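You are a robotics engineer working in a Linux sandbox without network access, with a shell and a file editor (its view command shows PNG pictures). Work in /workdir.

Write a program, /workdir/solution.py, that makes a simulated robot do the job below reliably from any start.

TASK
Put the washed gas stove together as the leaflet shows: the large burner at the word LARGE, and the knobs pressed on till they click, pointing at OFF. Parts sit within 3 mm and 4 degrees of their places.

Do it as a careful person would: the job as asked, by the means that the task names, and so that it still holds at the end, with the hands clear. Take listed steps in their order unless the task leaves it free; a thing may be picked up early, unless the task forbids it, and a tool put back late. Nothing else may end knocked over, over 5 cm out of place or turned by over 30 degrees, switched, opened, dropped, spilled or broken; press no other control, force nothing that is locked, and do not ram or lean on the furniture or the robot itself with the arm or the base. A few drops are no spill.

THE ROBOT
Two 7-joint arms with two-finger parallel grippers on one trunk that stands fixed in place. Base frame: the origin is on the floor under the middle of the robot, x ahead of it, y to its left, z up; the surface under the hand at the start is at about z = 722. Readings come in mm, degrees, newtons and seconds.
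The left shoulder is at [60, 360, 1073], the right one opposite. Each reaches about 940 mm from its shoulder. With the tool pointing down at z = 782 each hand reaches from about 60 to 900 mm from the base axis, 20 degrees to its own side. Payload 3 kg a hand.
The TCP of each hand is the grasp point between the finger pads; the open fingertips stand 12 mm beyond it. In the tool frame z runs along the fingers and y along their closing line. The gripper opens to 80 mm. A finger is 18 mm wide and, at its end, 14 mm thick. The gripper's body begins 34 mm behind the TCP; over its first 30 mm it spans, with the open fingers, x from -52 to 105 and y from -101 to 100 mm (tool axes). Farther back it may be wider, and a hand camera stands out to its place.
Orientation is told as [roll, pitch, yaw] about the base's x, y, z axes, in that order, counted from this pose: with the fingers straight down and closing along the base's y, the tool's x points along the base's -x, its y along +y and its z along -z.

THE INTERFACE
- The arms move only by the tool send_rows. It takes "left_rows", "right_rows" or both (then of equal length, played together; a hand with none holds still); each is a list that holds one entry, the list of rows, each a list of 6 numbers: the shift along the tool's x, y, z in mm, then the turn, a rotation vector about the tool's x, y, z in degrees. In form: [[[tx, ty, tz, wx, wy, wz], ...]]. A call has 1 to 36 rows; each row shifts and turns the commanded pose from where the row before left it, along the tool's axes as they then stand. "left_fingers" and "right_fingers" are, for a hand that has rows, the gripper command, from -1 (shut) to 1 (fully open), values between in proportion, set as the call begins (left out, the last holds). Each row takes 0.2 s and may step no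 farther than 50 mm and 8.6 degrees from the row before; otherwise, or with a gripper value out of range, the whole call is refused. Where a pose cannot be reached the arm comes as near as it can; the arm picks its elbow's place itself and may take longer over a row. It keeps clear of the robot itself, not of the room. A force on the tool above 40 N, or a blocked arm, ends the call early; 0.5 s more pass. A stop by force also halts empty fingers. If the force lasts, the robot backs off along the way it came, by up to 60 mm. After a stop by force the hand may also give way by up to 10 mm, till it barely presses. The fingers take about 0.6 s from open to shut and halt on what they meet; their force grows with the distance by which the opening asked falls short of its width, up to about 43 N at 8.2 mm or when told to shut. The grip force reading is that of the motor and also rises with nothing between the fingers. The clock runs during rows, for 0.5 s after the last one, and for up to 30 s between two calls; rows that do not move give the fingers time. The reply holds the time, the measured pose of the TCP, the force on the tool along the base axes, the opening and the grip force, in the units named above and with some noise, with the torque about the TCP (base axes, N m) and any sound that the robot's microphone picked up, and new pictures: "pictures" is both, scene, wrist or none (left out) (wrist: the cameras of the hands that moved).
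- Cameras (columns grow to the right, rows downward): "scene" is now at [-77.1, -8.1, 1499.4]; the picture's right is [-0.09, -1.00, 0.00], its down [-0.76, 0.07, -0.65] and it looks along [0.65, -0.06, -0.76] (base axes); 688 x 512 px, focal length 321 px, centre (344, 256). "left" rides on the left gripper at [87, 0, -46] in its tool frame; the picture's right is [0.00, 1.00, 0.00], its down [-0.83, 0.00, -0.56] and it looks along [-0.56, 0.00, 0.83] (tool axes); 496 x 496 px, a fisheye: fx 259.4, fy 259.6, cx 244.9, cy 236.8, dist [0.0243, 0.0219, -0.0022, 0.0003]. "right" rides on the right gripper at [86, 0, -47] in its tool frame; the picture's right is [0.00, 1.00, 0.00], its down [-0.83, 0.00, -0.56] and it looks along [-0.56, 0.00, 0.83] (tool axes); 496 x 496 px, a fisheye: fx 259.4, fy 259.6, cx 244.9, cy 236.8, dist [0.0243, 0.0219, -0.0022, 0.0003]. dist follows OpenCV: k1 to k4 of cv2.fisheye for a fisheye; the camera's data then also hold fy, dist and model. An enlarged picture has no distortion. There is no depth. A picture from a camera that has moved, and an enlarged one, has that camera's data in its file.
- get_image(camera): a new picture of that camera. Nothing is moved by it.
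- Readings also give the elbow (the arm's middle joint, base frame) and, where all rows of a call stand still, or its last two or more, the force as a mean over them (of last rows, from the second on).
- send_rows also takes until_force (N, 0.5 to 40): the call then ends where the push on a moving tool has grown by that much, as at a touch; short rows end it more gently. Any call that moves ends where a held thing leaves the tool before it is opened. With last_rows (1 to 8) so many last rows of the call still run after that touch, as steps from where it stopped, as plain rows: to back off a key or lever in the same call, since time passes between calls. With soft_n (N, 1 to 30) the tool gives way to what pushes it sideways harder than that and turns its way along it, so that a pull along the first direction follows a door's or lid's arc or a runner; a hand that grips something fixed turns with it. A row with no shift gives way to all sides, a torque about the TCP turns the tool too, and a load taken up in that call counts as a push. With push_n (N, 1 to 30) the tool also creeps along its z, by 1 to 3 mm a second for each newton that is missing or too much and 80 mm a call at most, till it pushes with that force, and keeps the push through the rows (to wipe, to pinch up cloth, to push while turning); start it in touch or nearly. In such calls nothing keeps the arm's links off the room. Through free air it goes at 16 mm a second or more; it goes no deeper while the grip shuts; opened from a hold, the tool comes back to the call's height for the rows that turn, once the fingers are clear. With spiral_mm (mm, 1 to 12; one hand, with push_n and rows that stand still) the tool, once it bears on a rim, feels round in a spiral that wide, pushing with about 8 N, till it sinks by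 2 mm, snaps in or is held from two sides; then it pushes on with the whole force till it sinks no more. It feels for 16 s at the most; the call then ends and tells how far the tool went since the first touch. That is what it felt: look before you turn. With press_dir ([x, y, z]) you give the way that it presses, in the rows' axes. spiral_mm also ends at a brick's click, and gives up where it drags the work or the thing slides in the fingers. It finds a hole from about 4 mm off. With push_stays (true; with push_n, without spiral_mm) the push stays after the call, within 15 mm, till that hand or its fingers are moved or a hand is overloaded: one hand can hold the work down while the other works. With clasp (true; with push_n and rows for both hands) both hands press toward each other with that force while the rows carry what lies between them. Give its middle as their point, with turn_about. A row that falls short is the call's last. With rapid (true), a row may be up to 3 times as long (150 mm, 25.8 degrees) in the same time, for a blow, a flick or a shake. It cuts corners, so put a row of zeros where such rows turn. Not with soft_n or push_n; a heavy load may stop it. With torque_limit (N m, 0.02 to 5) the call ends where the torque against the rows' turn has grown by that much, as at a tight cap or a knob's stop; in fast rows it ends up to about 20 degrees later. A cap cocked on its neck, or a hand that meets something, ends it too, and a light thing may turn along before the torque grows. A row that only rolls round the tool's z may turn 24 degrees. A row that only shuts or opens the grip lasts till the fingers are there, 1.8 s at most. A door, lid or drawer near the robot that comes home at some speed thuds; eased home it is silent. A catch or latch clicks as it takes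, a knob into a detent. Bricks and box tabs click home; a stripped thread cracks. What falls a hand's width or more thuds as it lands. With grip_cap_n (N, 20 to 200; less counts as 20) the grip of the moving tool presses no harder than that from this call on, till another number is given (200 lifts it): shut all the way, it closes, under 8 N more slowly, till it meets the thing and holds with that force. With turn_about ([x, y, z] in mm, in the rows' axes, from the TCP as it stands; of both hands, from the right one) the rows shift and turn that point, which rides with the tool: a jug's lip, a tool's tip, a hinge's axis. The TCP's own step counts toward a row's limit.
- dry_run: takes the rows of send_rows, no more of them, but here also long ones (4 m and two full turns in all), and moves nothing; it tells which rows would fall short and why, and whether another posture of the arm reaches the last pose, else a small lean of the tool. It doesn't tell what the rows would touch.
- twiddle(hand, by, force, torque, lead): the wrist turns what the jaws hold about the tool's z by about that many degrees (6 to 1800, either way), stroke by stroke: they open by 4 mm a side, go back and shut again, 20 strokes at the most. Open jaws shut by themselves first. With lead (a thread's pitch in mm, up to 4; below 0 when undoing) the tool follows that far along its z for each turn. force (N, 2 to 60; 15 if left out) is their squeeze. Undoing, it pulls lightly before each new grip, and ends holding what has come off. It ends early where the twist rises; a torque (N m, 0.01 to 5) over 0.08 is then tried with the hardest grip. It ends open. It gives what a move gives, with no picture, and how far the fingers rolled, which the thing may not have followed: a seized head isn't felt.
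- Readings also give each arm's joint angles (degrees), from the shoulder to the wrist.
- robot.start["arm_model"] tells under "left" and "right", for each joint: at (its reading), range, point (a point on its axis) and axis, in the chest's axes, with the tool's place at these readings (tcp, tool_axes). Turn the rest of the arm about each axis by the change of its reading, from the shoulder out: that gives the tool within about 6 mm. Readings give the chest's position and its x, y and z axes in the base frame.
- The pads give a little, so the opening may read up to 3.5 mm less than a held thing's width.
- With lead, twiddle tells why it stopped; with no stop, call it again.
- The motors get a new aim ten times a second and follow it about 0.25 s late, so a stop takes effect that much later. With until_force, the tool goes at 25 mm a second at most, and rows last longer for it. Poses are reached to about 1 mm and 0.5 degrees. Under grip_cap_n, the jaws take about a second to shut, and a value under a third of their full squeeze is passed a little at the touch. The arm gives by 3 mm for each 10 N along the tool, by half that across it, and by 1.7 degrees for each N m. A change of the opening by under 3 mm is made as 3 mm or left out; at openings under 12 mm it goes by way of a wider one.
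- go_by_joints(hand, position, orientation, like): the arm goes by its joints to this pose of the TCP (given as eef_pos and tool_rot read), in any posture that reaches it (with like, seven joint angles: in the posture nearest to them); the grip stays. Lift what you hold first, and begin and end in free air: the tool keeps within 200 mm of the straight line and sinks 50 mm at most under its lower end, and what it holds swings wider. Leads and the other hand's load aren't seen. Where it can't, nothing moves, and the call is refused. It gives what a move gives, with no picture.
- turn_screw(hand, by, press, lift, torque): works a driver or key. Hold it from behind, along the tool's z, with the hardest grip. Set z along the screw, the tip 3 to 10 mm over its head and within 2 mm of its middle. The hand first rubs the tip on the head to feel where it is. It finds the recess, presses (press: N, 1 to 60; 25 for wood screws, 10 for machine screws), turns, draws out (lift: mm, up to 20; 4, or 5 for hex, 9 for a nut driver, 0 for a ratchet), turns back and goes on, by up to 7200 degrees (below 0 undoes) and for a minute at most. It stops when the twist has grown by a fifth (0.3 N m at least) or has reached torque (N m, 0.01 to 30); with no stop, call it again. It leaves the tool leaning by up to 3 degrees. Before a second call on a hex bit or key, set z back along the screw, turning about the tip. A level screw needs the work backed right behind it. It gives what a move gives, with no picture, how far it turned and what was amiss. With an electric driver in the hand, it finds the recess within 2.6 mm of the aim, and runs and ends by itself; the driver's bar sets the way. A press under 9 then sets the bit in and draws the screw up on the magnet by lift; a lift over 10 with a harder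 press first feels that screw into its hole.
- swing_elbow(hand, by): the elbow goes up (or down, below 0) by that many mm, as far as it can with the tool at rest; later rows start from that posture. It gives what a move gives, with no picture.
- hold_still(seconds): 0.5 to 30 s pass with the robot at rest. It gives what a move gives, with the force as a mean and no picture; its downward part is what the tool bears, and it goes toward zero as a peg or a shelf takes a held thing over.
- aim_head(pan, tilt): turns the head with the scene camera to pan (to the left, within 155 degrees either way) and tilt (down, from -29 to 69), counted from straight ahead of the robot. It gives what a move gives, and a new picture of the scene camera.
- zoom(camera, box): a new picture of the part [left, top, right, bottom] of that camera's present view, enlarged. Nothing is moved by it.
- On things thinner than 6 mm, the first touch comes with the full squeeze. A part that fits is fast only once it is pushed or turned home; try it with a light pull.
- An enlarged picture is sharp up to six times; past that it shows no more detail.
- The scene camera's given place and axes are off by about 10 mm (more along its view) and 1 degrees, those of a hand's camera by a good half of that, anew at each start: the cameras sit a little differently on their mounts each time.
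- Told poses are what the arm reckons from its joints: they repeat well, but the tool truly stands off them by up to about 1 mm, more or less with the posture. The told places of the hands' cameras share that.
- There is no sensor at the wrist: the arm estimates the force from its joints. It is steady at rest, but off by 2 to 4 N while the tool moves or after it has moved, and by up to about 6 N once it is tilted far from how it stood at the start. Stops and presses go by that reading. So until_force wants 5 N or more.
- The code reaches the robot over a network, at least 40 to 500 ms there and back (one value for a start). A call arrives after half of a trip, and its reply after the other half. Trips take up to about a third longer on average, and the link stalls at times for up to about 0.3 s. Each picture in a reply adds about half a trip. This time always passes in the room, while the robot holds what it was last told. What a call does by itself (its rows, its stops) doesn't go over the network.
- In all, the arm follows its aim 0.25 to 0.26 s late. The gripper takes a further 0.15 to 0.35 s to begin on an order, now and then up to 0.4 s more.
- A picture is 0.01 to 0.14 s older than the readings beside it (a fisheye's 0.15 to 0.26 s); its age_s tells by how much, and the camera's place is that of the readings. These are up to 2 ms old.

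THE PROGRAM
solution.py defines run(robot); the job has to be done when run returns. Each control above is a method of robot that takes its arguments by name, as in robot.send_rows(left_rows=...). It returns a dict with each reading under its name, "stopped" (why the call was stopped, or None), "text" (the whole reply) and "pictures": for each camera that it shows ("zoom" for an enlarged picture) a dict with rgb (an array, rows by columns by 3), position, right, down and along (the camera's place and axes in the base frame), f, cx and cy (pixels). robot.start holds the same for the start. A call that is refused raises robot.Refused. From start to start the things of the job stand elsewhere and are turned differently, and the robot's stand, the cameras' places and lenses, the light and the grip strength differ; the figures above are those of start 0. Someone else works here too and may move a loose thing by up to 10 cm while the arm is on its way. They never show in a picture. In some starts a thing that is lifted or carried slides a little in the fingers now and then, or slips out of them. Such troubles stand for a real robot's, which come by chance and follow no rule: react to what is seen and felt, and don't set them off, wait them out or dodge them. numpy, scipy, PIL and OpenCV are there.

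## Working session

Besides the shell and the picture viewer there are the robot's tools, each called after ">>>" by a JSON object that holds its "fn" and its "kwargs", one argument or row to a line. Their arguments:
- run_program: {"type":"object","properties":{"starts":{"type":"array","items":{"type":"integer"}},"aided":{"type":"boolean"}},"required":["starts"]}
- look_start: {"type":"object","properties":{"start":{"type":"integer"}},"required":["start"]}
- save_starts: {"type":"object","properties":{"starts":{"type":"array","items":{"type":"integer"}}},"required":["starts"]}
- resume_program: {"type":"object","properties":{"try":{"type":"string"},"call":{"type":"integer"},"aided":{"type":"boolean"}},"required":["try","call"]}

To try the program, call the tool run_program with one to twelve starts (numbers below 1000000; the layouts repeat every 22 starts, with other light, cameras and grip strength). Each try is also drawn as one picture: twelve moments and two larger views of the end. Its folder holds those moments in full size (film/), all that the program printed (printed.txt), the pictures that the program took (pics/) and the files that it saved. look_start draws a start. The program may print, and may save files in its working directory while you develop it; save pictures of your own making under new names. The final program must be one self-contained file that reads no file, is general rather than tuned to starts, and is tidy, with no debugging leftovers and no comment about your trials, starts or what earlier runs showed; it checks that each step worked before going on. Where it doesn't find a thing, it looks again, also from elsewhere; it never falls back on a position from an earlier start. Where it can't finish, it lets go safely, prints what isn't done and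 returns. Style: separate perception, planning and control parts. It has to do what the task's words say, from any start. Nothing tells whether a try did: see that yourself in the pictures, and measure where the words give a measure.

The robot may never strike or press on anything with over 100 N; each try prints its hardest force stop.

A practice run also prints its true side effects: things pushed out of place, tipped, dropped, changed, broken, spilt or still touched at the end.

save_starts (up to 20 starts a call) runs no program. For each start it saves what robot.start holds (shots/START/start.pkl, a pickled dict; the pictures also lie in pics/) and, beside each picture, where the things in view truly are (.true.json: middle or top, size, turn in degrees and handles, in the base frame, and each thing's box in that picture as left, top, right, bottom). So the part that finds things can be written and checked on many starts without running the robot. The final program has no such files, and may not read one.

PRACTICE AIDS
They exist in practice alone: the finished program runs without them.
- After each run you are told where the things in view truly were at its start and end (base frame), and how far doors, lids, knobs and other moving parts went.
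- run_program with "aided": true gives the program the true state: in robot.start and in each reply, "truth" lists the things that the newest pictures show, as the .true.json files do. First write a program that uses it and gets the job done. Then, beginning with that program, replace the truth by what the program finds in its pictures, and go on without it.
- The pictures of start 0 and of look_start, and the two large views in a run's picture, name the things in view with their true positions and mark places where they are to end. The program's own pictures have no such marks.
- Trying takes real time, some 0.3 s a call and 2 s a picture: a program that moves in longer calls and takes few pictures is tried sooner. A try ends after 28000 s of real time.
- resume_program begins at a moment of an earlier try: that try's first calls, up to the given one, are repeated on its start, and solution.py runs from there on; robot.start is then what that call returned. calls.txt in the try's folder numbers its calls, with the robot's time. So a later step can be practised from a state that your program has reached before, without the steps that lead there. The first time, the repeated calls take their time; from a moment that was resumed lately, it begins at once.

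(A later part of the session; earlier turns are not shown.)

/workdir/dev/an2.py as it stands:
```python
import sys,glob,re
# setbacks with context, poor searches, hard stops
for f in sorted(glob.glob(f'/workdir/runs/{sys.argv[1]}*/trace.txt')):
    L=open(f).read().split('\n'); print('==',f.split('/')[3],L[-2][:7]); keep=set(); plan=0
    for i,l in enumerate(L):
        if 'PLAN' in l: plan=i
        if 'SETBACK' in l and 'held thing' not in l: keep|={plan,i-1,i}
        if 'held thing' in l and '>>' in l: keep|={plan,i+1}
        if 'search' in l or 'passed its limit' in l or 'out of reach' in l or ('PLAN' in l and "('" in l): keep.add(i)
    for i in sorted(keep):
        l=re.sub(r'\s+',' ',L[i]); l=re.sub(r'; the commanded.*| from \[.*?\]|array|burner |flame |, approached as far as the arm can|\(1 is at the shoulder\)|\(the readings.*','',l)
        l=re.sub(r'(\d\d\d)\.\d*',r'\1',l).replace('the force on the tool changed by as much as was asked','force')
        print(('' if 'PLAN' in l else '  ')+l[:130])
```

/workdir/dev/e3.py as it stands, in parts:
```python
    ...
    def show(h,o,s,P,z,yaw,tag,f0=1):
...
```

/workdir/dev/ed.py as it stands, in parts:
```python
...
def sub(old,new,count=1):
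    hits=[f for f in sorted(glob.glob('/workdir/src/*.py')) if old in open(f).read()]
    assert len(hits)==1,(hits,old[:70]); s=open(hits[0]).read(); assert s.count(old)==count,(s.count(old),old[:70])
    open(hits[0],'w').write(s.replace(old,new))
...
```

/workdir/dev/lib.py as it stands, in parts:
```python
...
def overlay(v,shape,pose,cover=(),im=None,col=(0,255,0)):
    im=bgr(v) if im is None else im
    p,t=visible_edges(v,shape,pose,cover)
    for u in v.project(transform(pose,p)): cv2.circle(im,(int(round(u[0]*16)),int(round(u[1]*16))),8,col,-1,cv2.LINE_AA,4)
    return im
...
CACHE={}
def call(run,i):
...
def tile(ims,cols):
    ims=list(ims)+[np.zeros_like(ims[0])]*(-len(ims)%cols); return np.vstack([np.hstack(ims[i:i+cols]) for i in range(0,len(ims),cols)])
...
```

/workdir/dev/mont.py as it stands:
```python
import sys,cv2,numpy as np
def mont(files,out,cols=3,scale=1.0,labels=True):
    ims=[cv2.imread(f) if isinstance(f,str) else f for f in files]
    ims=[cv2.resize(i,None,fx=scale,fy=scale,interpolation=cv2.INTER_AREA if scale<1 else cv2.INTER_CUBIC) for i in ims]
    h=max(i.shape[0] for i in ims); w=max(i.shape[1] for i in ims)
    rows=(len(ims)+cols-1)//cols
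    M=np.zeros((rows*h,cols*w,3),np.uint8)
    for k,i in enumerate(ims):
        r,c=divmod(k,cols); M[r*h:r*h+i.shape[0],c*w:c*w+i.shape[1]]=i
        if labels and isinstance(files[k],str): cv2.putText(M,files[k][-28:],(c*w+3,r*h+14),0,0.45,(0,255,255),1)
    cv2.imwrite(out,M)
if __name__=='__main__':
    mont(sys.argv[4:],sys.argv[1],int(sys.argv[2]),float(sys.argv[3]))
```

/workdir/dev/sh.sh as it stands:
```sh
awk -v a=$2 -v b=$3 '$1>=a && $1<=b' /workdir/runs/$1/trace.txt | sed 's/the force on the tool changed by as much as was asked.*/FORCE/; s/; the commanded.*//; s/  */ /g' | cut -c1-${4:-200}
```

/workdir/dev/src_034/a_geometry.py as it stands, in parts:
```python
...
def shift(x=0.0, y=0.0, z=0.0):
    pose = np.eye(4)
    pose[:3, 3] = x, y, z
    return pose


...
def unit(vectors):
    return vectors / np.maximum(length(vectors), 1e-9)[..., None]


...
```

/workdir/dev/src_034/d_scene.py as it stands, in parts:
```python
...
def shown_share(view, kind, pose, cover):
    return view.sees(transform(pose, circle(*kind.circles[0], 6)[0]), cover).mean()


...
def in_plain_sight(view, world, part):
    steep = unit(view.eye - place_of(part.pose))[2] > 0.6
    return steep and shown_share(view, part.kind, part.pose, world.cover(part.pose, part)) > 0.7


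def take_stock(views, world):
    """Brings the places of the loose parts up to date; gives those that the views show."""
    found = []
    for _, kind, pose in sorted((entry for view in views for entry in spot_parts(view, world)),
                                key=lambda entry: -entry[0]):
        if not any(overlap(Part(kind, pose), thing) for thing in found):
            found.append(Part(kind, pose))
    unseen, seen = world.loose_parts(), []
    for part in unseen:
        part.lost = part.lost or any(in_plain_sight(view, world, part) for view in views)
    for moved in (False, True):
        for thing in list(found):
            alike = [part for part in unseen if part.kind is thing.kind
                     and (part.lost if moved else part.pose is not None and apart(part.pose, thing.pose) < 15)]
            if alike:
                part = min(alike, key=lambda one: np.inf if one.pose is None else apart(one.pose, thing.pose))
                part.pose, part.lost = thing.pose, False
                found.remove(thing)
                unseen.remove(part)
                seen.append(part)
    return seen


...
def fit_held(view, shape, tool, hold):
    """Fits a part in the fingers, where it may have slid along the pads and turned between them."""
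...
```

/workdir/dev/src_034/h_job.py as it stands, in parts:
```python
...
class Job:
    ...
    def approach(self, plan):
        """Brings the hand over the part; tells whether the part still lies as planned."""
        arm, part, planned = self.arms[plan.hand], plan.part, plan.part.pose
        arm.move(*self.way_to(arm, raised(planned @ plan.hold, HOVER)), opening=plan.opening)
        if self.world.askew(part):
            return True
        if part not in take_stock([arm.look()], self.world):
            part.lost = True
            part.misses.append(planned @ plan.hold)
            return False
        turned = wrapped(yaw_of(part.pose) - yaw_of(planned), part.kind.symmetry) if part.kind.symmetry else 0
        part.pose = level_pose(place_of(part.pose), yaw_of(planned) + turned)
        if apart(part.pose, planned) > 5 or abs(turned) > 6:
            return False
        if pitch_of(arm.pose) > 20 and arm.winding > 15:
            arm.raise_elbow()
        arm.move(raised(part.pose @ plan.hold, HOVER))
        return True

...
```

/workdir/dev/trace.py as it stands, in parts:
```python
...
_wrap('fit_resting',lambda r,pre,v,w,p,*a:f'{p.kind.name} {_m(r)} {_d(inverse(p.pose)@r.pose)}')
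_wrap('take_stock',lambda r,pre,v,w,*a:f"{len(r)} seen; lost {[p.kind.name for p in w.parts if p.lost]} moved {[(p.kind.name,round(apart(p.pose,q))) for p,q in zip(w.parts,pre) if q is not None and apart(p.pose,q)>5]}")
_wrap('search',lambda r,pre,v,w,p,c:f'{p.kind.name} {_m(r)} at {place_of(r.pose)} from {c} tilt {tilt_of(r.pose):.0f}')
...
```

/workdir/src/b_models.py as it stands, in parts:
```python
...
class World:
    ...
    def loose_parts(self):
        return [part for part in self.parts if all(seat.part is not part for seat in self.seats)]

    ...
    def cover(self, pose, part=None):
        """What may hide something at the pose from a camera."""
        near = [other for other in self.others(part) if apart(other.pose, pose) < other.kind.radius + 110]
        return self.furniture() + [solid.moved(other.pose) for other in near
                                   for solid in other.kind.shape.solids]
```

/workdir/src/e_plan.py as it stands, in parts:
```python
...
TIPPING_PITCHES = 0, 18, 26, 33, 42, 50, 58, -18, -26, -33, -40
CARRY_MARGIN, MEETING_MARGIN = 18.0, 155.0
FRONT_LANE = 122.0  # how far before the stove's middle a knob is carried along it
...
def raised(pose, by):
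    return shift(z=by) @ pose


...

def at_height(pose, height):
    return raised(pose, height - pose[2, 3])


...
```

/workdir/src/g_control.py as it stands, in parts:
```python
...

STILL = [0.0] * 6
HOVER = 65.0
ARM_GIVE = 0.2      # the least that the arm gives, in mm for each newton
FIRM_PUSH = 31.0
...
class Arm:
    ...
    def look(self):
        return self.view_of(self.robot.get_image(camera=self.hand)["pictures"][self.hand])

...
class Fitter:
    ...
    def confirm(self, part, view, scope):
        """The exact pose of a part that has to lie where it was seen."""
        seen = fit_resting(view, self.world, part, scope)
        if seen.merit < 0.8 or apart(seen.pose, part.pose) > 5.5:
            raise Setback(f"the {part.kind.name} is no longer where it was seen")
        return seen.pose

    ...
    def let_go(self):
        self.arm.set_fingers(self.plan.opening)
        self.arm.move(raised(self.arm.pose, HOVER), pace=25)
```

View /workdir/dev/o.png

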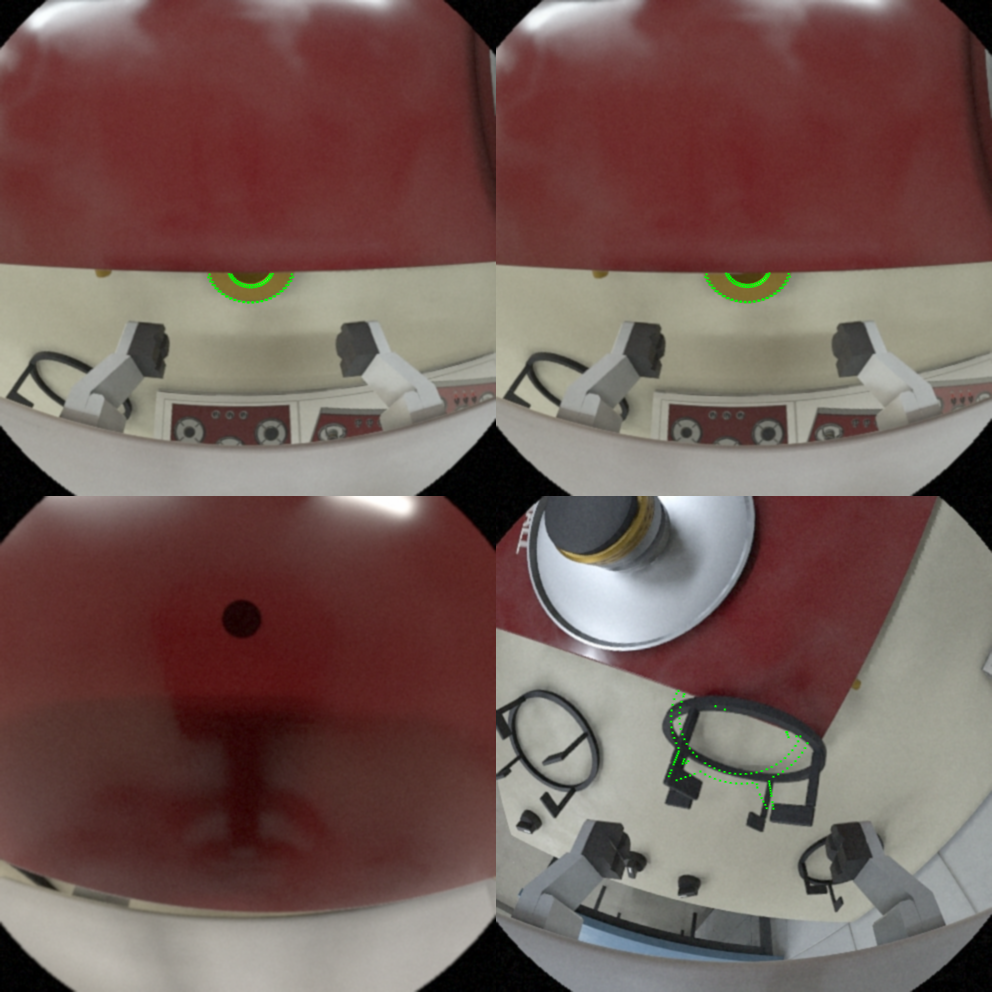

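```bash
cd /workdir/dev && grep -n "^def unit" -A4 ../src/a_geometry.py; python3 - <<'E'
from ed import *
sub('''def at_height(pose, height):''','''def hovering(tool):
    """The pose over a grip from which the fingers come down along their own faces."""
    closing = tool[:3, 1]
    return shift(*unit(Z - closing[2] * closing) * HOVER) @ tool


def at_height(pose, height):''')
sub('''STILL = [0.0] * 6
HOVER = 65.0
''','''STILL = [0.0] * 6
''')
sub('CARRY_MARGIN, MEETING_MARGIN = 18.0, 155.0','HOVER, CARRY_MARGIN, MEETING_MARGIN = 65.0, 18.0, 155.0')
sub('raised(planned @ plan.hold, HOVER)','hovering(planned @ plan.hold)')
sub('raised(part.pose @ plan.hold, HOVER)','hovering(part.pose @ plan.hold)')
sub('raised(self.arm.pose, HOVER)','hovering(self.arm.pose)')
sub('''        if part not in take_stock([arm.look()], self.world):
            part.lost = True
            part.misses''','''        take_stock([arm.look()], self.world)
        if part.lost:
            part.misses''')
sub('''        """The exact pose of a part that has to lie where it was seen."""
''','''        """The exact pose of a part that has to lie where it was seen, unless the view can't show it."""
        if shown_share(view, part.kind, part.pose, self.world.cover(part.pose, part)) < 0.15:
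            return part.pose
''')
sub('''    """Brings the places of the loose parts up to date; gives those that the views show."""''','''    """Brings the places of the loose parts up to date."""''')
sub('''    unseen, seen = world.loose_parts(), []''','''    unseen = world.loose_parts()''')
sub('''                unseen.remove(part)
                seen.append(part)
    return seen
''','''                unseen.remove(part)
''')
E
grep -n "take_stock" ../src/*.py; sed -i 's/{len(r)} seen; lost/lost/' trace.py
cat > q12.py <<'E'
from lib import *
from collections import defaultdict
S=defaultdict(list); Q=defaultdict(list)
for f in sorted(glob.glob('/workdir/runs/03[67]*/calls.pkl')):
    run=f.split('/')[3]; call(run,0); C=CACHE[run]
    for i,c in enumerate(C[:-1]):
        if c[0]=='take_stock' and C[i+1][0]=='fit_resting':
            v,W,p=call(run,i+1)[:3]; S[p.kind.name.split()[-1]].append(shown_share(v,p.kind,p.pose,W.cover(p.pose,p)))
            u=call(run,i)[0][0]; Q[p.kind.name.split()[-1]].append(in_plain_sight(u,W,p))
for k in S: print(k,len(S[k]),np.percentile(S[k],[0,5,50]),np.mean(Q[k]))
E
python3 q12.py
```

```text
64:def unit(vectors):
65-    return vectors / np.maximum(length(vectors), 1e-9)[..., None]
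66-
67-
68-def wrapped(angle, period=360.0):
../src/d_scene.py:157:def take_stock(views, world):
../src/h_job.py:146:        take_stock(sum(surveys, []), world)
../src/h_job.py:185:                take_stock(self.survey(self.engage(hand)), self.world)
../src/h_job.py:232:        take_stock([arm.look()], self.world)
pan 65 [0.54 0.71 0.84] 1.0
base 60 [0.91 1.   1.  ] 1.0
ring 67 [0.  0.7 1. ] 0.9552238805970149
cap 68 [1. 1. 1.] 1.0
support 64 [0.73 0.74 0.79] 1.0
knob 62 [0.68 0.74 0.79] 1.0
```

```bash
cd /workdir && cat dev/drops.py; cat src/*.py dev/trace.py > solution.py; python3 -c "import solution"; awk 'length>120' src/*.py
```

```text
_rng=None; _dropped=set(); _carry=Fitter.carry
def _dcarry(s):
    global _rng
    if _rng is None: _rng=np.random.default_rng(int(s.world.stove[2,3]*1000)%100000)
    if s.plan.seat is None or s.part in _dropped or _rng.random()>0.6:
        _dropped.add(s.part); return _carry(s)
    _dropped.add(s.part); arm=s.arm; send=arm.send
    def bad(rows,opening=None,**k):
        del arm.send; n=int(_rng.integers(3,min(len(rows)-2,22)))
        if send(rows[:n]): send(rows[n:n+4],s.plan.opening)
        T('DROP',s.kind.name,n,len(rows)); arm.reply=dict(arm.reply,stopped='dev drop'); return False
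    arm.send=bad; _carry(s)
Fitter.carry=_dcarry
```

>>> {"fn": "run_program", "kwargs": {
  "starts": [171,173,181,182,183,184,185,186]
}}

```text
start 171: the program ran to its end; ended at 999 s after 489 calls; force stops 0; side effects: none; picture: runs/038_start171/film.png
truly, at the start (base frame, mm): drip pan middle [393.0, 420.0, 722.0], turned -80.0 degrees; large burner base middle [704.0, 335.0, 731.0], turned 70.0 degrees; large flame ring middle [763.0, 48.0, 723.0], turned 65.0 degrees; large burner cap middle [545.0, 439.0, 723.0], turned -2.0 degrees; pan support middle [454.0, -359.0, 746.0], turned 161.0 degrees; drip pan middle [668.0, 694.0, 722.0], turned -40.0 degrees; small burner base middle [704.0, 231.0, 731.0], turned -72.0 degrees; small flame ring middle [773.0, -50.0, 723.0], turned -70.0 degrees; small burner cap middle [489.0, 573.0, 723.0], turned 167.0 degrees; pan support middle [669.0, -341.0, 746.0], turned -150.0 degrees; drip pan middle [724.0, 481.0, 722.0], turned -80.0 degrees; small burner base middle [724.0, 145.0, 731.0], turned -93.0 degrees; small flame ring middle [791.0, -160.0, 723.0], turned 106.0 degrees; small burner cap middle [232.0, 497.0, 723.0], turned -67.0 degrees; pan support middle [943.0, -236.0, 746.0], turned -168.0 degrees; stove knob middle [457.0, -569.0, 729.0], turned -118.0 degrees
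truly, at the end (base frame, mm): drip pan middle [521.0, -137.0, 794.0], turned -130.0 degrees; large burner base middle [456.0, 238.0, 805.0], turned 140.0 degrees; large flame ring middle [456.0, 237.0, 825.0], turned 134.0 degrees; large burner cap middle [456.0, 236.0, 834.0], turned -22.0 degrees; pan support middle [572.0, 65.0, 821.0], turned -170.0 degrees; drip pan middle [456.0, 237.0, 794.0], turned -91.0 degrees; small burner base middle [573.0, 64.0, 805.0], turned 13.0 degrees; small flame ring middle [521.0, -137.0, 825.0], turned 180.0 degrees; small burner cap middle [522.0, -137.0, 834.0], turned 86.0 degrees; pan support middle [522.0, -136.0, 821.0], turned -170.0 degrees; drip pan middle [572.0, 64.0, 794.0], turned -115.0 degrees; small burner base middle [522.0, -137.0, 805.0], turned -22.0 degrees; small flame ring middle [573.0, 64.0, 825.0], turned -18.0 degrees; small burner cap middle [573.0, 65.0, 834.0], turned -131.0 degrees; pan support middle [456.0, 238.0, 821.0], turned -80.0 degrees; stove knob middle [410.0, -30.0, 803.0], turned -80.0 degrees
Setback: the pan support wouldn't slide nearer.
The stove is put together.

start 173: the program ran to its end; ended at 827 s after 439 calls; force stops 0; side effects: none; picture: runs/038_start173/film.png
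truly, at the start (base frame, mm): drip pan middle [462.0, 267.0, 726.0], turned -99.0 degrees; large burner base middle [820.0, 93.0, 735.0], turned -106.0 degrees; large flame ring middle [734.0, -237.0, 727.0], turned -110.0 degrees; large burner cap middle [417.0, 416.0, 727.0], turned -178.0 degrees; pan support middle [341.0, -489.0, 750.0], turned -105.0 degrees; drip pan middle [635.0, 258.0, 726.0], turned -8.0 degrees; small burner base middle [768.0, -8.0, 735.0], turned -75.0 degrees; small flame ring middle [719.0, -326.0, 727.0], turned -98.0 degrees; small burner cap middle [618.0, 468.0, 727.0], turned -95.0 degrees; pan support middle [556.0, -533.0, 750.0], turned -106.0 degrees; drip pan middle [902.0, 329.0, 726.0], turned 97.0 degrees; small burner base middle [726.0, -137.0, 735.0], turned 83.0 degrees; small flame ring middle [755.0, -461.0, 727.0], turned -163.0 degrees; small burner cap middle [594.0, 392.0, 727.0], turned -105.0 degrees; pan support middle [767.0, -619.0, 750.0], turned 139.0 degrees; stove knob middle [285.0, -614.0, 733.0], turned -83.0 degrees
truly, at the end (base frame, mm): drip pan middle [505.0, 58.0, 798.0], turned -123.0 degrees; large burner base middle [505.0, 56.0, 809.0], turned -114.0 degrees; large flame ring middle [505.0, 56.0, 829.0], turned -164.0 degrees; large burner cap middle [506.0, 57.0, 838.0], turned 140.0 degrees; pan support middle [505.0, 58.0, 825.0], turned -99.0 degrees; drip pan middle [561.0, -144.0, 798.0], turned -43.0 degrees; small burner base middle [560.0, -144.0, 809.0], turned -144.0 degrees; small flame ring middle [448.0, -320.0, 829.0], turned 119.0 degrees; small burner cap middle [561.0, -143.0, 838.0], turned -145.0 degrees; pan support middle [448.0, -318.0, 825.0], turned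 -99.0 degrees; drip pan middle [448.0, -319.0, 798.0], turned 43.0 degrees; small burner base middle [448.0, -319.0, 809.0], turned -33.0 degrees; small flame ring middle [561.0, -143.0, 829.0], turned -128.0 degrees; small burner cap middle [448.0, -319.0, 838.0], turned -173.0 degrees; pan support middle [562.0, -144.0, 825.0], turned 171.0 degrees; stove knob middle [376.0, -181.0, 807.0], turned -99.0 degrees
The stove is put together.

start 181: the program ran to its end; ended at 806 s after 445 calls; force stops 0; side effects: none; picture: runs/038_start181/film.png
truly, at the start (base frame, mm): drip pan middle [387.0, 386.0, 723.0], turned -84.0 degrees; large burner base middle [752.0, 250.0, 732.0], turned 94.0 degrees; large flame ring middle [747.0, -92.0, 724.0], turned -104.0 degrees; large burner cap middle [587.0, 551.0, 724.0], turned -44.0 degrees; pan support middle [381.0, -459.0, 747.0], turned -168.0 degrees; drip pan middle [578.0, 375.0, 723.0], turned 170.0 degrees; small burner base middle [773.0, 153.0, 732.0], turned -113.0 degrees; small flame ring middle [759.0, -230.0, 724.0], turned -91.0 degrees; small burner cap middle [437.0, 521.0, 724.0], turned -123.0 degrees; pan support middle [607.0, -455.0, 747.0], turned -80.0 degrees; drip pan middle [877.0, 394.0, 723.0], turned -82.0 degrees; small burner base middle [782.0, 53.0, 732.0], turned -67.0 degrees; small flame ring middle [820.0, -499.0, 724.0], turned -148.0 degrees; small burner cap middle [337.0, 561.0, 724.0], turned 114.0 degrees; pan support middle [906.0, -355.0, 747.0], turned -12.0 degrees; stove knob middle [342.0, -666.0, 730.0], turned -142.0 degrees
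truly, at the end (base frame, mm): drip pan middle [473.0, -214.0, 795.0], turned -144.0 degrees; large burner base middle [479.0, 165.0, 806.0], turned 63.0 degrees; large flame ring middle [478.0, 165.0, 826.0], turned -150.0 degrees; large burner cap middle [479.0, 166.0, 835.0], turned -89.0 degrees; pan support middle [560.0, -27.0, 822.0], turned -91.0 degrees; drip pan middle [478.0, 166.0, 795.0], turned 139.0 degrees; small burner base middle [560.0, -25.0, 806.0], turned -145.0 degrees; small flame ring middle [472.0, -215.0, 826.0], turned -92.0 degrees; small burner cap middle [561.0, -25.0, 835.0], turned 176.0 degrees; pan support middle [473.0, -215.0, 822.0], turned -91.0 degrees; drip pan middle [560.0, -26.0, 795.0], turned -114.0 degrees; small burner base middle [471.0, -214.0, 806.0], turned -143.0 degrees; small flame ring middle [560.0, -25.0, 826.0], turned -104.0 degrees; small burner cap middle [472.0, -214.0, 835.0], turned 23.0 degrees; pan support middle [479.0, 167.0, 822.0], turned -1.0 degrees; stove knob middle [382.0, -88.0, 804.0], turned -91.0 degrees
The stove is put together.

start 182: the program ran to its end; ended at 1172 s after 562 calls; force stops 0; side effects: none; picture: runs/038_start182/film.png
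truly, at the start (base frame, mm): drip pan middle [492.0, 427.0, 722.0], turned -74.0 degrees; large burner base middle [792.0, 252.0, 731.0], turned -91.0 degrees; large flame ring middle [782.0, -63.0, 723.0], turned -89.0 degrees; large burner cap middle [381.0, 609.0, 723.0], turned 6.0 degrees; pan support middle [411.0, -424.0, 746.0], turned -83.0 degrees; drip pan middle [692.0, 411.0, 722.0], turned -84.0 degrees; small burner base middle [758.0, 173.0, 731.0], turned 4.0 degrees; small flame ring middle [783.0, -153.0, 723.0], turned -74.0 degrees; small burner cap middle [508.0, 588.0, 723.0], turned 98.0 degrees; pan support middle [602.0, -389.0, 746.0], turned -92.0 degrees; drip pan middle [928.0, 416.0, 722.0], turned -158.0 degrees; small burner base middle [785.0, 62.0, 731.0], turned -149.0 degrees; small flame ring middle [764.0, -247.0, 723.0], turned -45.0 degrees; small burner cap middle [690.0, 557.0, 723.0], turned 96.0 degrees; pan support middle [826.0, -422.0, 746.0], turned 88.0 degrees; stove knob middle [369.0, -564.0, 729.0], turned 144.0 degrees
truly, at the end (base frame, mm): drip pan middle [507.0, 200.0, 794.0], turned -104.0 degrees; large burner base middle [506.0, 199.0, 805.0], turned -106.0 degrees; large flame ring middle [507.0, 200.0, 825.0], turned -30.0 degrees; large burner cap middle [507.0, 201.0, 834.0], turned -54.0 degrees; pan support middle [508.0, 200.0, 821.0], turned -1.0 degrees; drip pan middle [503.0, -180.0, 794.0], turned -145.0 degrees; small burner base middle [504.0, -180.0, 805.0], turned 63.0 degrees; small flame ring middle [504.0, -180.0, 825.0], turned -149.0 degrees; small burner cap middle [590.0, 10.0, 834.0], turned 38.0 degrees; pan support middle [591.0, 9.0, 821.0], turned -90.0 degrees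; drip pan middle [590.0, 9.0, 794.0], turned 128.0 degrees; small burner base middle [590.0, 10.0, 805.0], turned -180.0 degrees; small flame ring middle [590.0, 10.0, 825.0], turned -94.0 degrees; small burner cap middle [505.0, -180.0, 834.0], turned 21.0 degrees; pan support middle [503.0, -179.0, 821.0], turned 89.0 degrees; stove knob middle [414.0, 75.0, 803.0], turned -90.0 degrees
Setback: the left arm was stopped (stopped in row 15 (left hand): the held thing left the tool; the commanded pose is now the measured one).
Setback: the left arm was stopped (stopped in row 5 (left hand): the held thing left the tool; the commanded pose is now the measured one).
Setback: the right arm was stopped (stopped in row 4 (right hand): the held thing left the tool; the commanded pose is now the measured one).
Setback: the right arm was stopped (stopped in row 9 (right hand): the held thing left the tool; the commanded pose is now the measured one).
The stove is put together.

start 183: the program ran to its end; ended at 941 s after 479 calls; force stops 0; side effects: none; picture: runs/038_start183/film.png
truly, at the start (base frame, mm): drip pan middle [423.0, 491.0, 723.0], turned -88.0 degrees; large burner base middle [826.0, 409.0, 733.0], turned -65.0 degrees; large flame ring middle [811.0, 83.0, 725.0], turned -81.0 degrees; large burner cap middle [526.0, 743.0, 724.0], turned 85.0 degrees; pan support middle [455.0, -270.0, 747.0], turned -99.0 degrees; drip pan middle [632.0, 543.0, 723.0], turned -89.0 degrees; small burner base middle [779.0, 260.0, 733.0], turned 99.0 degrees; small flame ring middle [838.0, -96.0, 725.0], turned -79.0 degrees; small burner cap middle [610.0, 688.0, 724.0], turned -19.0 degrees; pan support middle [682.0, -304.0,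 747.0], turned -87.0 degrees; drip pan middle [867.0, 609.0, 723.0], turned -54.0 degrees; small burner base middle [803.0, 173.0, 733.0], turned -87.0 degrees; small flame ring middle [822.0, -201.0, 725.0], turned 0.0 degrees; small burner cap middle [398.0, 675.0, 724.0], turned 153.0 degrees; pan support middle [933.0, -326.0, 747.0], turned 81.0 degrees; stove knob middle [476.0, -458.0, 731.0], turned 13.0 degrees
truly, at the end (base frame, mm): drip pan middle [531.0, 307.0, 795.0], turned -101.0 degrees; large burner base middle [531.0, 307.0, 807.0], turned -78.0 degrees; large flame ring middle [532.0, 307.0, 827.0], turned -63.0 degrees; large burner cap middle [531.0, 307.0, 835.0], turned 42.0 degrees; pan support middle [548.0, -74.0, 822.0], turned -88.0 degrees; drip pan middle [625.0, 121.0, 795.0], turned -131.0 degrees; small burner base middle [625.0, 121.0, 807.0], turned -155.0 degrees; small flame ring middle [624.0, 121.0, 827.0], turned -58.0 degrees; small burner cap middle [548.0, -72.0, 835.0], turned -92.0 degrees; pan support middle [625.0, 121.0, 822.0], turned -88.0 degrees; drip pan middle [548.0, -73.0, 795.0], turned -111.0 degrees; small burner base middle [547.0, -73.0, 807.0], turned -24.0 degrees; small flame ring middle [547.0, -72.0, 827.0], turned 2.0 degrees; small burner cap middle [624.0, 121.0, 835.0], turned 96.0 degrees; pan support middle [532.0, 307.0, 822.0], turned 92.0 degrees; stove knob middle [450.0, 49.0, 804.0], turned -88.0 degrees
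Setback: the hand met something on its way to the drip pan.
The stove is put together.

start 184: the program ran to its end; ended at 1519 s after 675 calls; force stops 0; side effects: none; picture: runs/038_start184/film.png
truly, at the start (base frame, mm): drip pan middle [378.0, 449.0, 726.0], turned -90.0 degrees; large burner base middle [761.0, 340.0, 736.0], turned -90.0 degrees; large flame ring middle [755.0, -21.0, 728.0], turned -67.0 degrees; large burner cap middle [320.0, 604.0, 728.0], turned -39.0 degrees; pan support middle [414.0, -302.0, 750.0], turned -89.0 degrees; drip pan middle [563.0, 457.0, 726.0], turned -86.0 degrees; small burner base middle [759.0, 204.0, 736.0], turned -63.0 degrees; small flame ring middle [761.0, -118.0, 728.0], turned 166.0 degrees; small burner cap middle [505.0, 601.0, 728.0], turned -121.0 degrees; pan support middle [621.0, -314.0, 750.0], turned -85.0 degrees; drip pan middle [870.0, 487.0, 726.0], turned 16.0 degrees; small burner base middle [763.0, 83.0, 736.0], turned 22.0 degrees; small flame ring middle [769.0, -230.0, 728.0], turned 86.0 degrees; small burner cap middle [689.0, 509.0, 728.0], turned -159.0 degrees; pan support middle [848.0, -392.0, 750.0], turned 40.0 degrees; stove knob middle [419.0, -504.0, 734.0], turned 54.0 degrees
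truly, at the end (base frame, mm): drip pan middle [486.0, 270.0, 798.0], turned -102.0 degrees; large burner base middle [486.0, 269.0, 810.0], turned -103.0 degrees; large flame ring middle [485.0, 269.0, 830.0], turned -110.0 degrees; large burner cap middle [485.0, 269.0, 839.0], turned -97.0 degrees; pan support middle [500.0, -110.0, 825.0], turned -88.0 degrees; drip pan middle [578.0, 83.0, 798.0], turned -99.0 degrees; small burner base middle [578.0, 83.0, 810.0], turned 14.0 degrees; small flame ring middle [499.0, -110.0, 830.0], turned 93.0 degrees; small burner cap middle [578.0, 82.0, 839.0], turned -178.0 degrees; pan support middle [486.0, 270.0, 825.0], turned 2.0 degrees; drip pan middle [500.0, -110.0, 798.0], turned -43.0 degrees; small burner base middle [500.0, -110.0, 810.0], turned 94.0 degrees; small flame ring middle [578.0, 83.0, 830.0], turned 73.0 degrees; small burner cap middle [499.0, -110.0, 839.0], turned 129.0 degrees; pan support middle [579.0, 83.0, 825.0], turned 92.0 degrees; stove knob middle [398.0, 141.0, 808.0], turned -88.0 degrees
Setback: the large burner base is no longer where it was seen.
Setback: the left arm was stopped (stopped in row 5 (left hand): the held thing left the tool; the commanded pose is now the measured one).
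Setback: the left arm was stopped (stopped in row 12 (left hand): the held thing left the tool; the commanded pose is now the measured one).
Setback: the fingers missed the small burner cap.
Setback: the fingers missed the small burner cap.
Setback: the right arm was stopped (stopped in row 4 (right hand): the held thing left the tool; the commanded pose is now the measured one).
The stove is put together.

start 185: the program ran to its end; ended at 895 s after 447 calls; force stops 0; side effects: none; picture: runs/038_start185/film.png
truly, at the start (base frame, mm): drip pan middle [431.0, 334.0, 734.0], turned 168.0 degrees; large burner base middle [773.0, 116.0, 744.0], turned 99.0 degrees; large flame ring middle [800.0, -111.0, 736.0], turned -95.0 degrees; large burner cap middle [390.0, 541.0, 736.0], turned -69.0 degrees; pan support middle [442.0, -510.0, 758.0], turned -46.0 degrees; drip pan middle [609.0, 540.0, 734.0], turned 106.0 degrees; small burner base middle [855.0, 253.0, 744.0], turned -65.0 degrees; small flame ring middle [787.0, -207.0, 736.0], turned 42.0 degrees; small burner cap middle [711.0, 232.0, 736.0], turned 21.0 degrees; pan support middle [736.0, -436.0, 758.0], turned -177.0 degrees; drip pan middle [744.0, 370.0, 734.0], turned -78.0 degrees; small burner base middle [796.0, -10.0, 744.0], turned -12.0 degrees; small flame ring middle [889.0, -291.0, 736.0], turned -106.0 degrees; small burner cap middle [302.0, 515.0, 736.0], turned 36.0 degrees; pan support middle [913.0, -455.0, 758.0], turned 104.0 degrees; stove knob middle [492.0, -653.0, 742.0], turned 80.0 degrees
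truly, at the end (base frame, mm): drip pan middle [596.0, -64.0, 806.0], turned 132.0 degrees; large burner base middle [481.0, 110.0, 818.0], turned 49.0 degrees; large flame ring middle [480.0, 110.0, 838.0], turned -86.0 degrees; large burner cap middle [481.0, 110.0, 847.0], turned -119.0 degrees; pan support middle [595.0, -63.0, 833.0], turned 10.0 degrees; drip pan middle [480.0, 110.0, 806.0], turned 55.0 degrees; small burner base middle [595.0, -64.0, 818.0], turned -71.0 degrees; small flame ring middle [596.0, -64.0, 838.0], turned -9.0 degrees; small burner cap middle [597.0, -64.0, 847.0], turned 75.0 degrees; pan support middle [544.0, -265.0, 833.0], turned -170.0 degrees; drip pan middle [544.0, -265.0, 806.0], turned -126.0 degrees; small burner base middle [543.0, -265.0, 818.0], turned -32.0 degrees; small flame ring middle [543.0, -265.0, 838.0], turned -101.0 degrees; small burner cap middle [543.0, -266.0, 847.0], turned 135.0 degrees; pan support middle [481.0, 109.0, 833.0], turned 10.0 degrees; stove knob middle [410.0, -28.0, 816.0], turned -81.0 degrees
The stove is put together.

start 186: the program ran to its end; ended at 900 s after 461 calls; force stops 0; side effects: none; picture: runs/038_start186/film.png
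truly, at the start (base frame, mm): drip pan middle [401.0, 516.0, 727.0], turned -96.0 degrees; large burner base middle [600.0, 444.0, 736.0], turned 94.0 degrees; large flame ring middle [717.0, 50.0, 728.0], turned -108.0 degrees; large burner cap middle [391.0, 720.0, 728.0], turned 179.0 degrees; pan support middle [368.0, -276.0, 751.0], turned 173.0 degrees; drip pan middle [649.0, 696.0, 727.0], turned -9.0 degrees; small burner base middle [758.0, 282.0, 736.0], turned 81.0 degrees; small flame ring middle [705.0, -120.0, 728.0], turned 21.0 degrees; small burner cap middle [568.0, 547.0, 728.0], turned -85.0 degrees; pan support middle [545.0, -289.0, 751.0], turned -76.0 degrees; drip pan middle [814.0, 479.0, 727.0], turned -63.0 degrees; small burner base middle [742.0, 137.0, 736.0], turned -96.0 degrees; small flame ring middle [824.0, -199.0, 728.0], turned 87.0 degrees; small burner cap middle [478.0, 643.0, 728.0], turned -1.0 degrees; pan support middle [785.0, -350.0, 751.0], turned -63.0 degrees; stove knob middle [335.0, -386.0, 734.0], turned 95.0 degrees
truly, at the end (base frame, mm): drip pan middle [552.0, 110.0, 799.0], turned -144.0 degrees; large burner base middle [477.0, 304.0, 811.0], turned 17.0 degrees; large flame ring middle [477.0, 303.0, 830.0], turned -96.0 degrees; large burner cap middle [477.0, 303.0, 839.0], turned 116.0 degrees; pan support middle [478.0, 302.0, 826.0], turned 178.0 degrees; drip pan middle [460.0, -77.0, 799.0], turned -91.0 degrees; small burner base middle [553.0, 110.0, 811.0], turned 49.0 degrees; small flame ring middle [460.0, -77.0, 830.0], turned 4.0 degrees; small burner cap middle [553.0, 110.0, 839.0], turned -133.0 degrees; pan support middle [461.0, -76.0, 826.0], turned -92.0 degrees; drip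 pan middle [477.0, 303.0, 799.0], turned -81.0 degrees; small burner base middle [460.0, -77.0, 811.0], turned -37.0 degrees; small flame ring middle [553.0, 109.0, 830.0], turned 130.0 degrees; small burner cap middle [461.0, -76.0, 839.0], turned -78.0 degrees; pan support middle [553.0, 110.0, 826.0], turned -2.0 degrees; stove knob middle [379.0, 182.0, 808.0], turned -92.0 degrees
The stove is put together.
```

```bash
cd /workdir && cp -r src dev/src_038; for s in 184 182 171 183; do python3 dev/an2.py 038_start$s | grep -v "^ *$" | cut -c1-110; done
```

```text
== 038_start184 1518.9 
 267 PLAN left large base [760 343 720 ] pitch 0 cost 1 left burner
   282 #17 fit_resting large base 0.17+0.09 [2.4 2.4 1.1][-1.3 -0. -0. ]
   282 SETBACK the large base is no longer where it was seen
   315 #21 search large base 0.77+0.74 at [792 435 719] tilt 0
 357 PLAN left small base [762 89.3 720 ] pitch 0 cost 6 middle burner
   378 at [762, 84.2, 873] [-0.2, 0.1, -140] F [-0.8, 0.7, -0.1] o 16.4 [ 8. 52. 20. 70. -18. 60. -111]
   415 #32 search small base 0.72+0.76 at [762 89.7 719] tilt 0
 628 PLAN left small cap [690 510 720 ] pitch 0 cost 11 right burner
   646 at [634, 327, 878] [0.4, -0.1, -47.9] F [0.7, 2.5, 1.0] o 9.6 [-11. 21. 14. 122 -9. 37. -38.]
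   677 #63 search small cap 1.00+0.74 at [651 384 736] tilt 173
 677 PLAN left small cap [651 384 736] pitch 170 cost 48 ('pass', ([520, 0., 994]))
   716 UNWIND right 18.8 [ -5. -1. 6. 126 61. 80. -16.] None
   724 SETBACK the fingers missed the small cap
   786 #68 search small cap 0.99+0.76 at [651 385 736] tilt 179
 786 PLAN left small cap [651 385 736] pitch 156 cost 56 ('pass', ([520, 0., 994]))
   821 UNWIND right 1.3 [-29. 17. 21. 137 82. 92. -33.] None
   828 SETBACK the fingers missed the small cap
   890 #73 search small cap 0.89+0.70 at [647 375 742] tilt 90
 890 PLAN left small cap [647 375 742] pitch 48 cost 353 ('tip', ([594, 324 , 793]))
   943 #75 search small cap 0.74+0.73 at [593 324 791] tilt 0
1174 PLAN right knob [ 584 -438 720 ] pitch 0 cost 12 middle spindle
  1193 at [582, -431, 778] [-0.2, -0.2, -55.9] F [0.8, 1.0, -1.1] o 0.0 [ 36. 38. -40. 127 48. 32. 16.]
  1260 #120 search knob 0.90+0.81 at [ 588 -436 718] tilt 0
== 038_start182 1172.2 
 173 PLAN left drip pan [929 416 714] pitch 33 cost 114 middle burner
   199 at [707, 324, 839] [0.0, 33.0, 176] F [-0.5, -0.2, -0.5] o 0.0 [ 4. 34. -7. 122 -35. -11. -148]
   225 #9 search drip pan 0.69+0.63 at [730 387 714] tilt 0
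 225 PLAN left drip pan [730 387 714] pitch 0 cost 12 middle burner
   250 at [730, 387, 833] [0.0, -0.1, -57.7] F [0.4, -0.4, 0.7] o 43.3 [ 14. 41. -19. 98. 18. 44. -71.]
   271 #13 search drip pan 0.71+0.67 at [729 386 714 ] tilt 0
 489 PLAN right small ring [ 783 -152 714] pitch 0 cost 10 right burner
   506 at [784, -153, 837] [-0.4, -0.2, 46.3] F [0.6, -0.1, -1.5] o 0.0 [ 9. 54. 10. 72. -10. 55. -26.]
   562 #49 search small ring 0.74+0.70 at [ 788 -154 713] tilt 0
 761 PLAN right pan support [ 602 -388 714] pitch 0 cost 2 right burner
   780 at [539, -372, 916] [-0.5, 0.1, 43.5] F [0.0, 0.6, -1.1] o 0.0 [-34. 3. 32. 141 -4. 36. -42.]
   823 #80 search pan support 0.90+0.76 at [ 601 -392 713] tilt 0
== 038_start171  999.0 
 624 PLAN right pan support [ 942 -236 714] pitch 42 cost -44 ('hook', ([ 813, -254, 714]))
   646 at [775, -320, 737] [-0.4, 42.6, -172] F [-0.1, 2.9, -2.5] o 80.2 [ 7. 60. -11. 100 -28. -26. -152]
   646 SETBACK the pan support wouldn't slide nearer
   701 #74 search pan support 0.88+0.76 at [ 833 -263 714] tilt 0
== 038_start183  941.2 
 163 PLAN left drip pan [867 609 715] pitch 24 cost 81 right burner
   181 at [867, 610, 744] [-0.2, 24.2, -163] F [0.5, -1.5, 1.1] o 71.0 [ -27. 78. 17. 50. -27. 30. -169]
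   181 SETBACK the hand met something on its way to the drip pan
   208 #8 search drip pan 0.77+0.73 at [900 565 714] tilt 0
```

```bash
cd /workdir/dev && bash sh.sh 038_start184 677 830 150 | grep -v routes; cat > q13.py <<'E'
from lib import *
ims=[]
for i in (64,65,69,70):
    a=call('038_start184',i); v=a[0]; print(CACHE['038_start184'][i][0])
    if len(a)==4 and isinstance(a[1],Shape):
        r=fit_held(*a); im=overlay(v,a[1],r.pose)
    else: im=overlay(v,a[2].shape,a[2].pose)
    ims.append(cv2.resize(im[190:440,125:375],None,fx=2,fy=2,interpolation=cv2.INTER_CUBIC))
cv2.imwrite('o.png',tile(ims,2))
E
python3 q13.py
```

```text
 677.2 #63 search small burner cap 1.00+0.74 at [651.6 384.9 736.2] from [634.6 327.5 792. ] tilt 173
 677.2 PLAN left small burner cap [651.6 384.9 736.2] pitch 170 cost 48 ('pass', array([520., 0., 994.]))
 708.2 UNWIND left 22.6 [ 18. 14. 4. 130. 100. 70. -130.] None
 708.2 #64 fit_held 0.91+0.83 [ 1.6 -0.4 4.5][ -0.5 -30.7 -0.2]
 716.9 UNWIND right 18.8 [ -5. -1. 6. 126. 61. 80. -16.] None
 724.2 SETBACK the fingers missed the small burner cap
 731.6 UNWIND right 11.2 [ 18. -6. 1. 122. 0. 64. 28.] None
 739.6 UNWIND left 4.3 [ 37. 11. 1. 116. -0. 53. -40.] None
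 755.4 >> stopped in row 28 (left hand): FORCE
 755.4 at [650.6, 389.2, 750.5] [-1.3, 47.9, 87.3] F [0.0, 1.5, -2.5] o 44.5 [ 0. 49. -17. 100. 66. 70. 30.]
 764.6 #65 fit_resting small flame ring 0.79+0.74 [-1.8 -0.2 -0.1][ 0.3 -0.4 -0. ]
 768.1 #66 fit_resting small flame ring 0.77+0.70 [-0.5 -0.1 0.1][ 0.5 -0.4 -0. ]
 771.6 #67 fit_resting large flame ring 0.78+0.72 [-0.9 0.3 -0.2][ 0.3 -0.5 -0. ]
 786.4 #68 search small burner cap 0.99+0.76 at [651.3 385.1 736.1] from [651.7 384.5 720. ] tilt 179
 786.4 PLAN left small burner cap [651.3 385.1 736.1] pitch 156 cost 56 ('pass', array([520., 0., 994.]))
 812.9 UNWIND left 11.2 [ 28. 13. -5. 126. 85. 66. -110.] None
 812.9 #69 fit_held 0.78+0.76 [-2.9 -0.1 -2.3][-0.1 4.1 -0. ]
 821.3 UNWIND right 1.3 [-29. 17. 21. 137. 82. 92. -33.] None
 828.4 SETBACK the fingers missed the small burner cap
fit_held
fit_resting
fit_held
fit_resting
```

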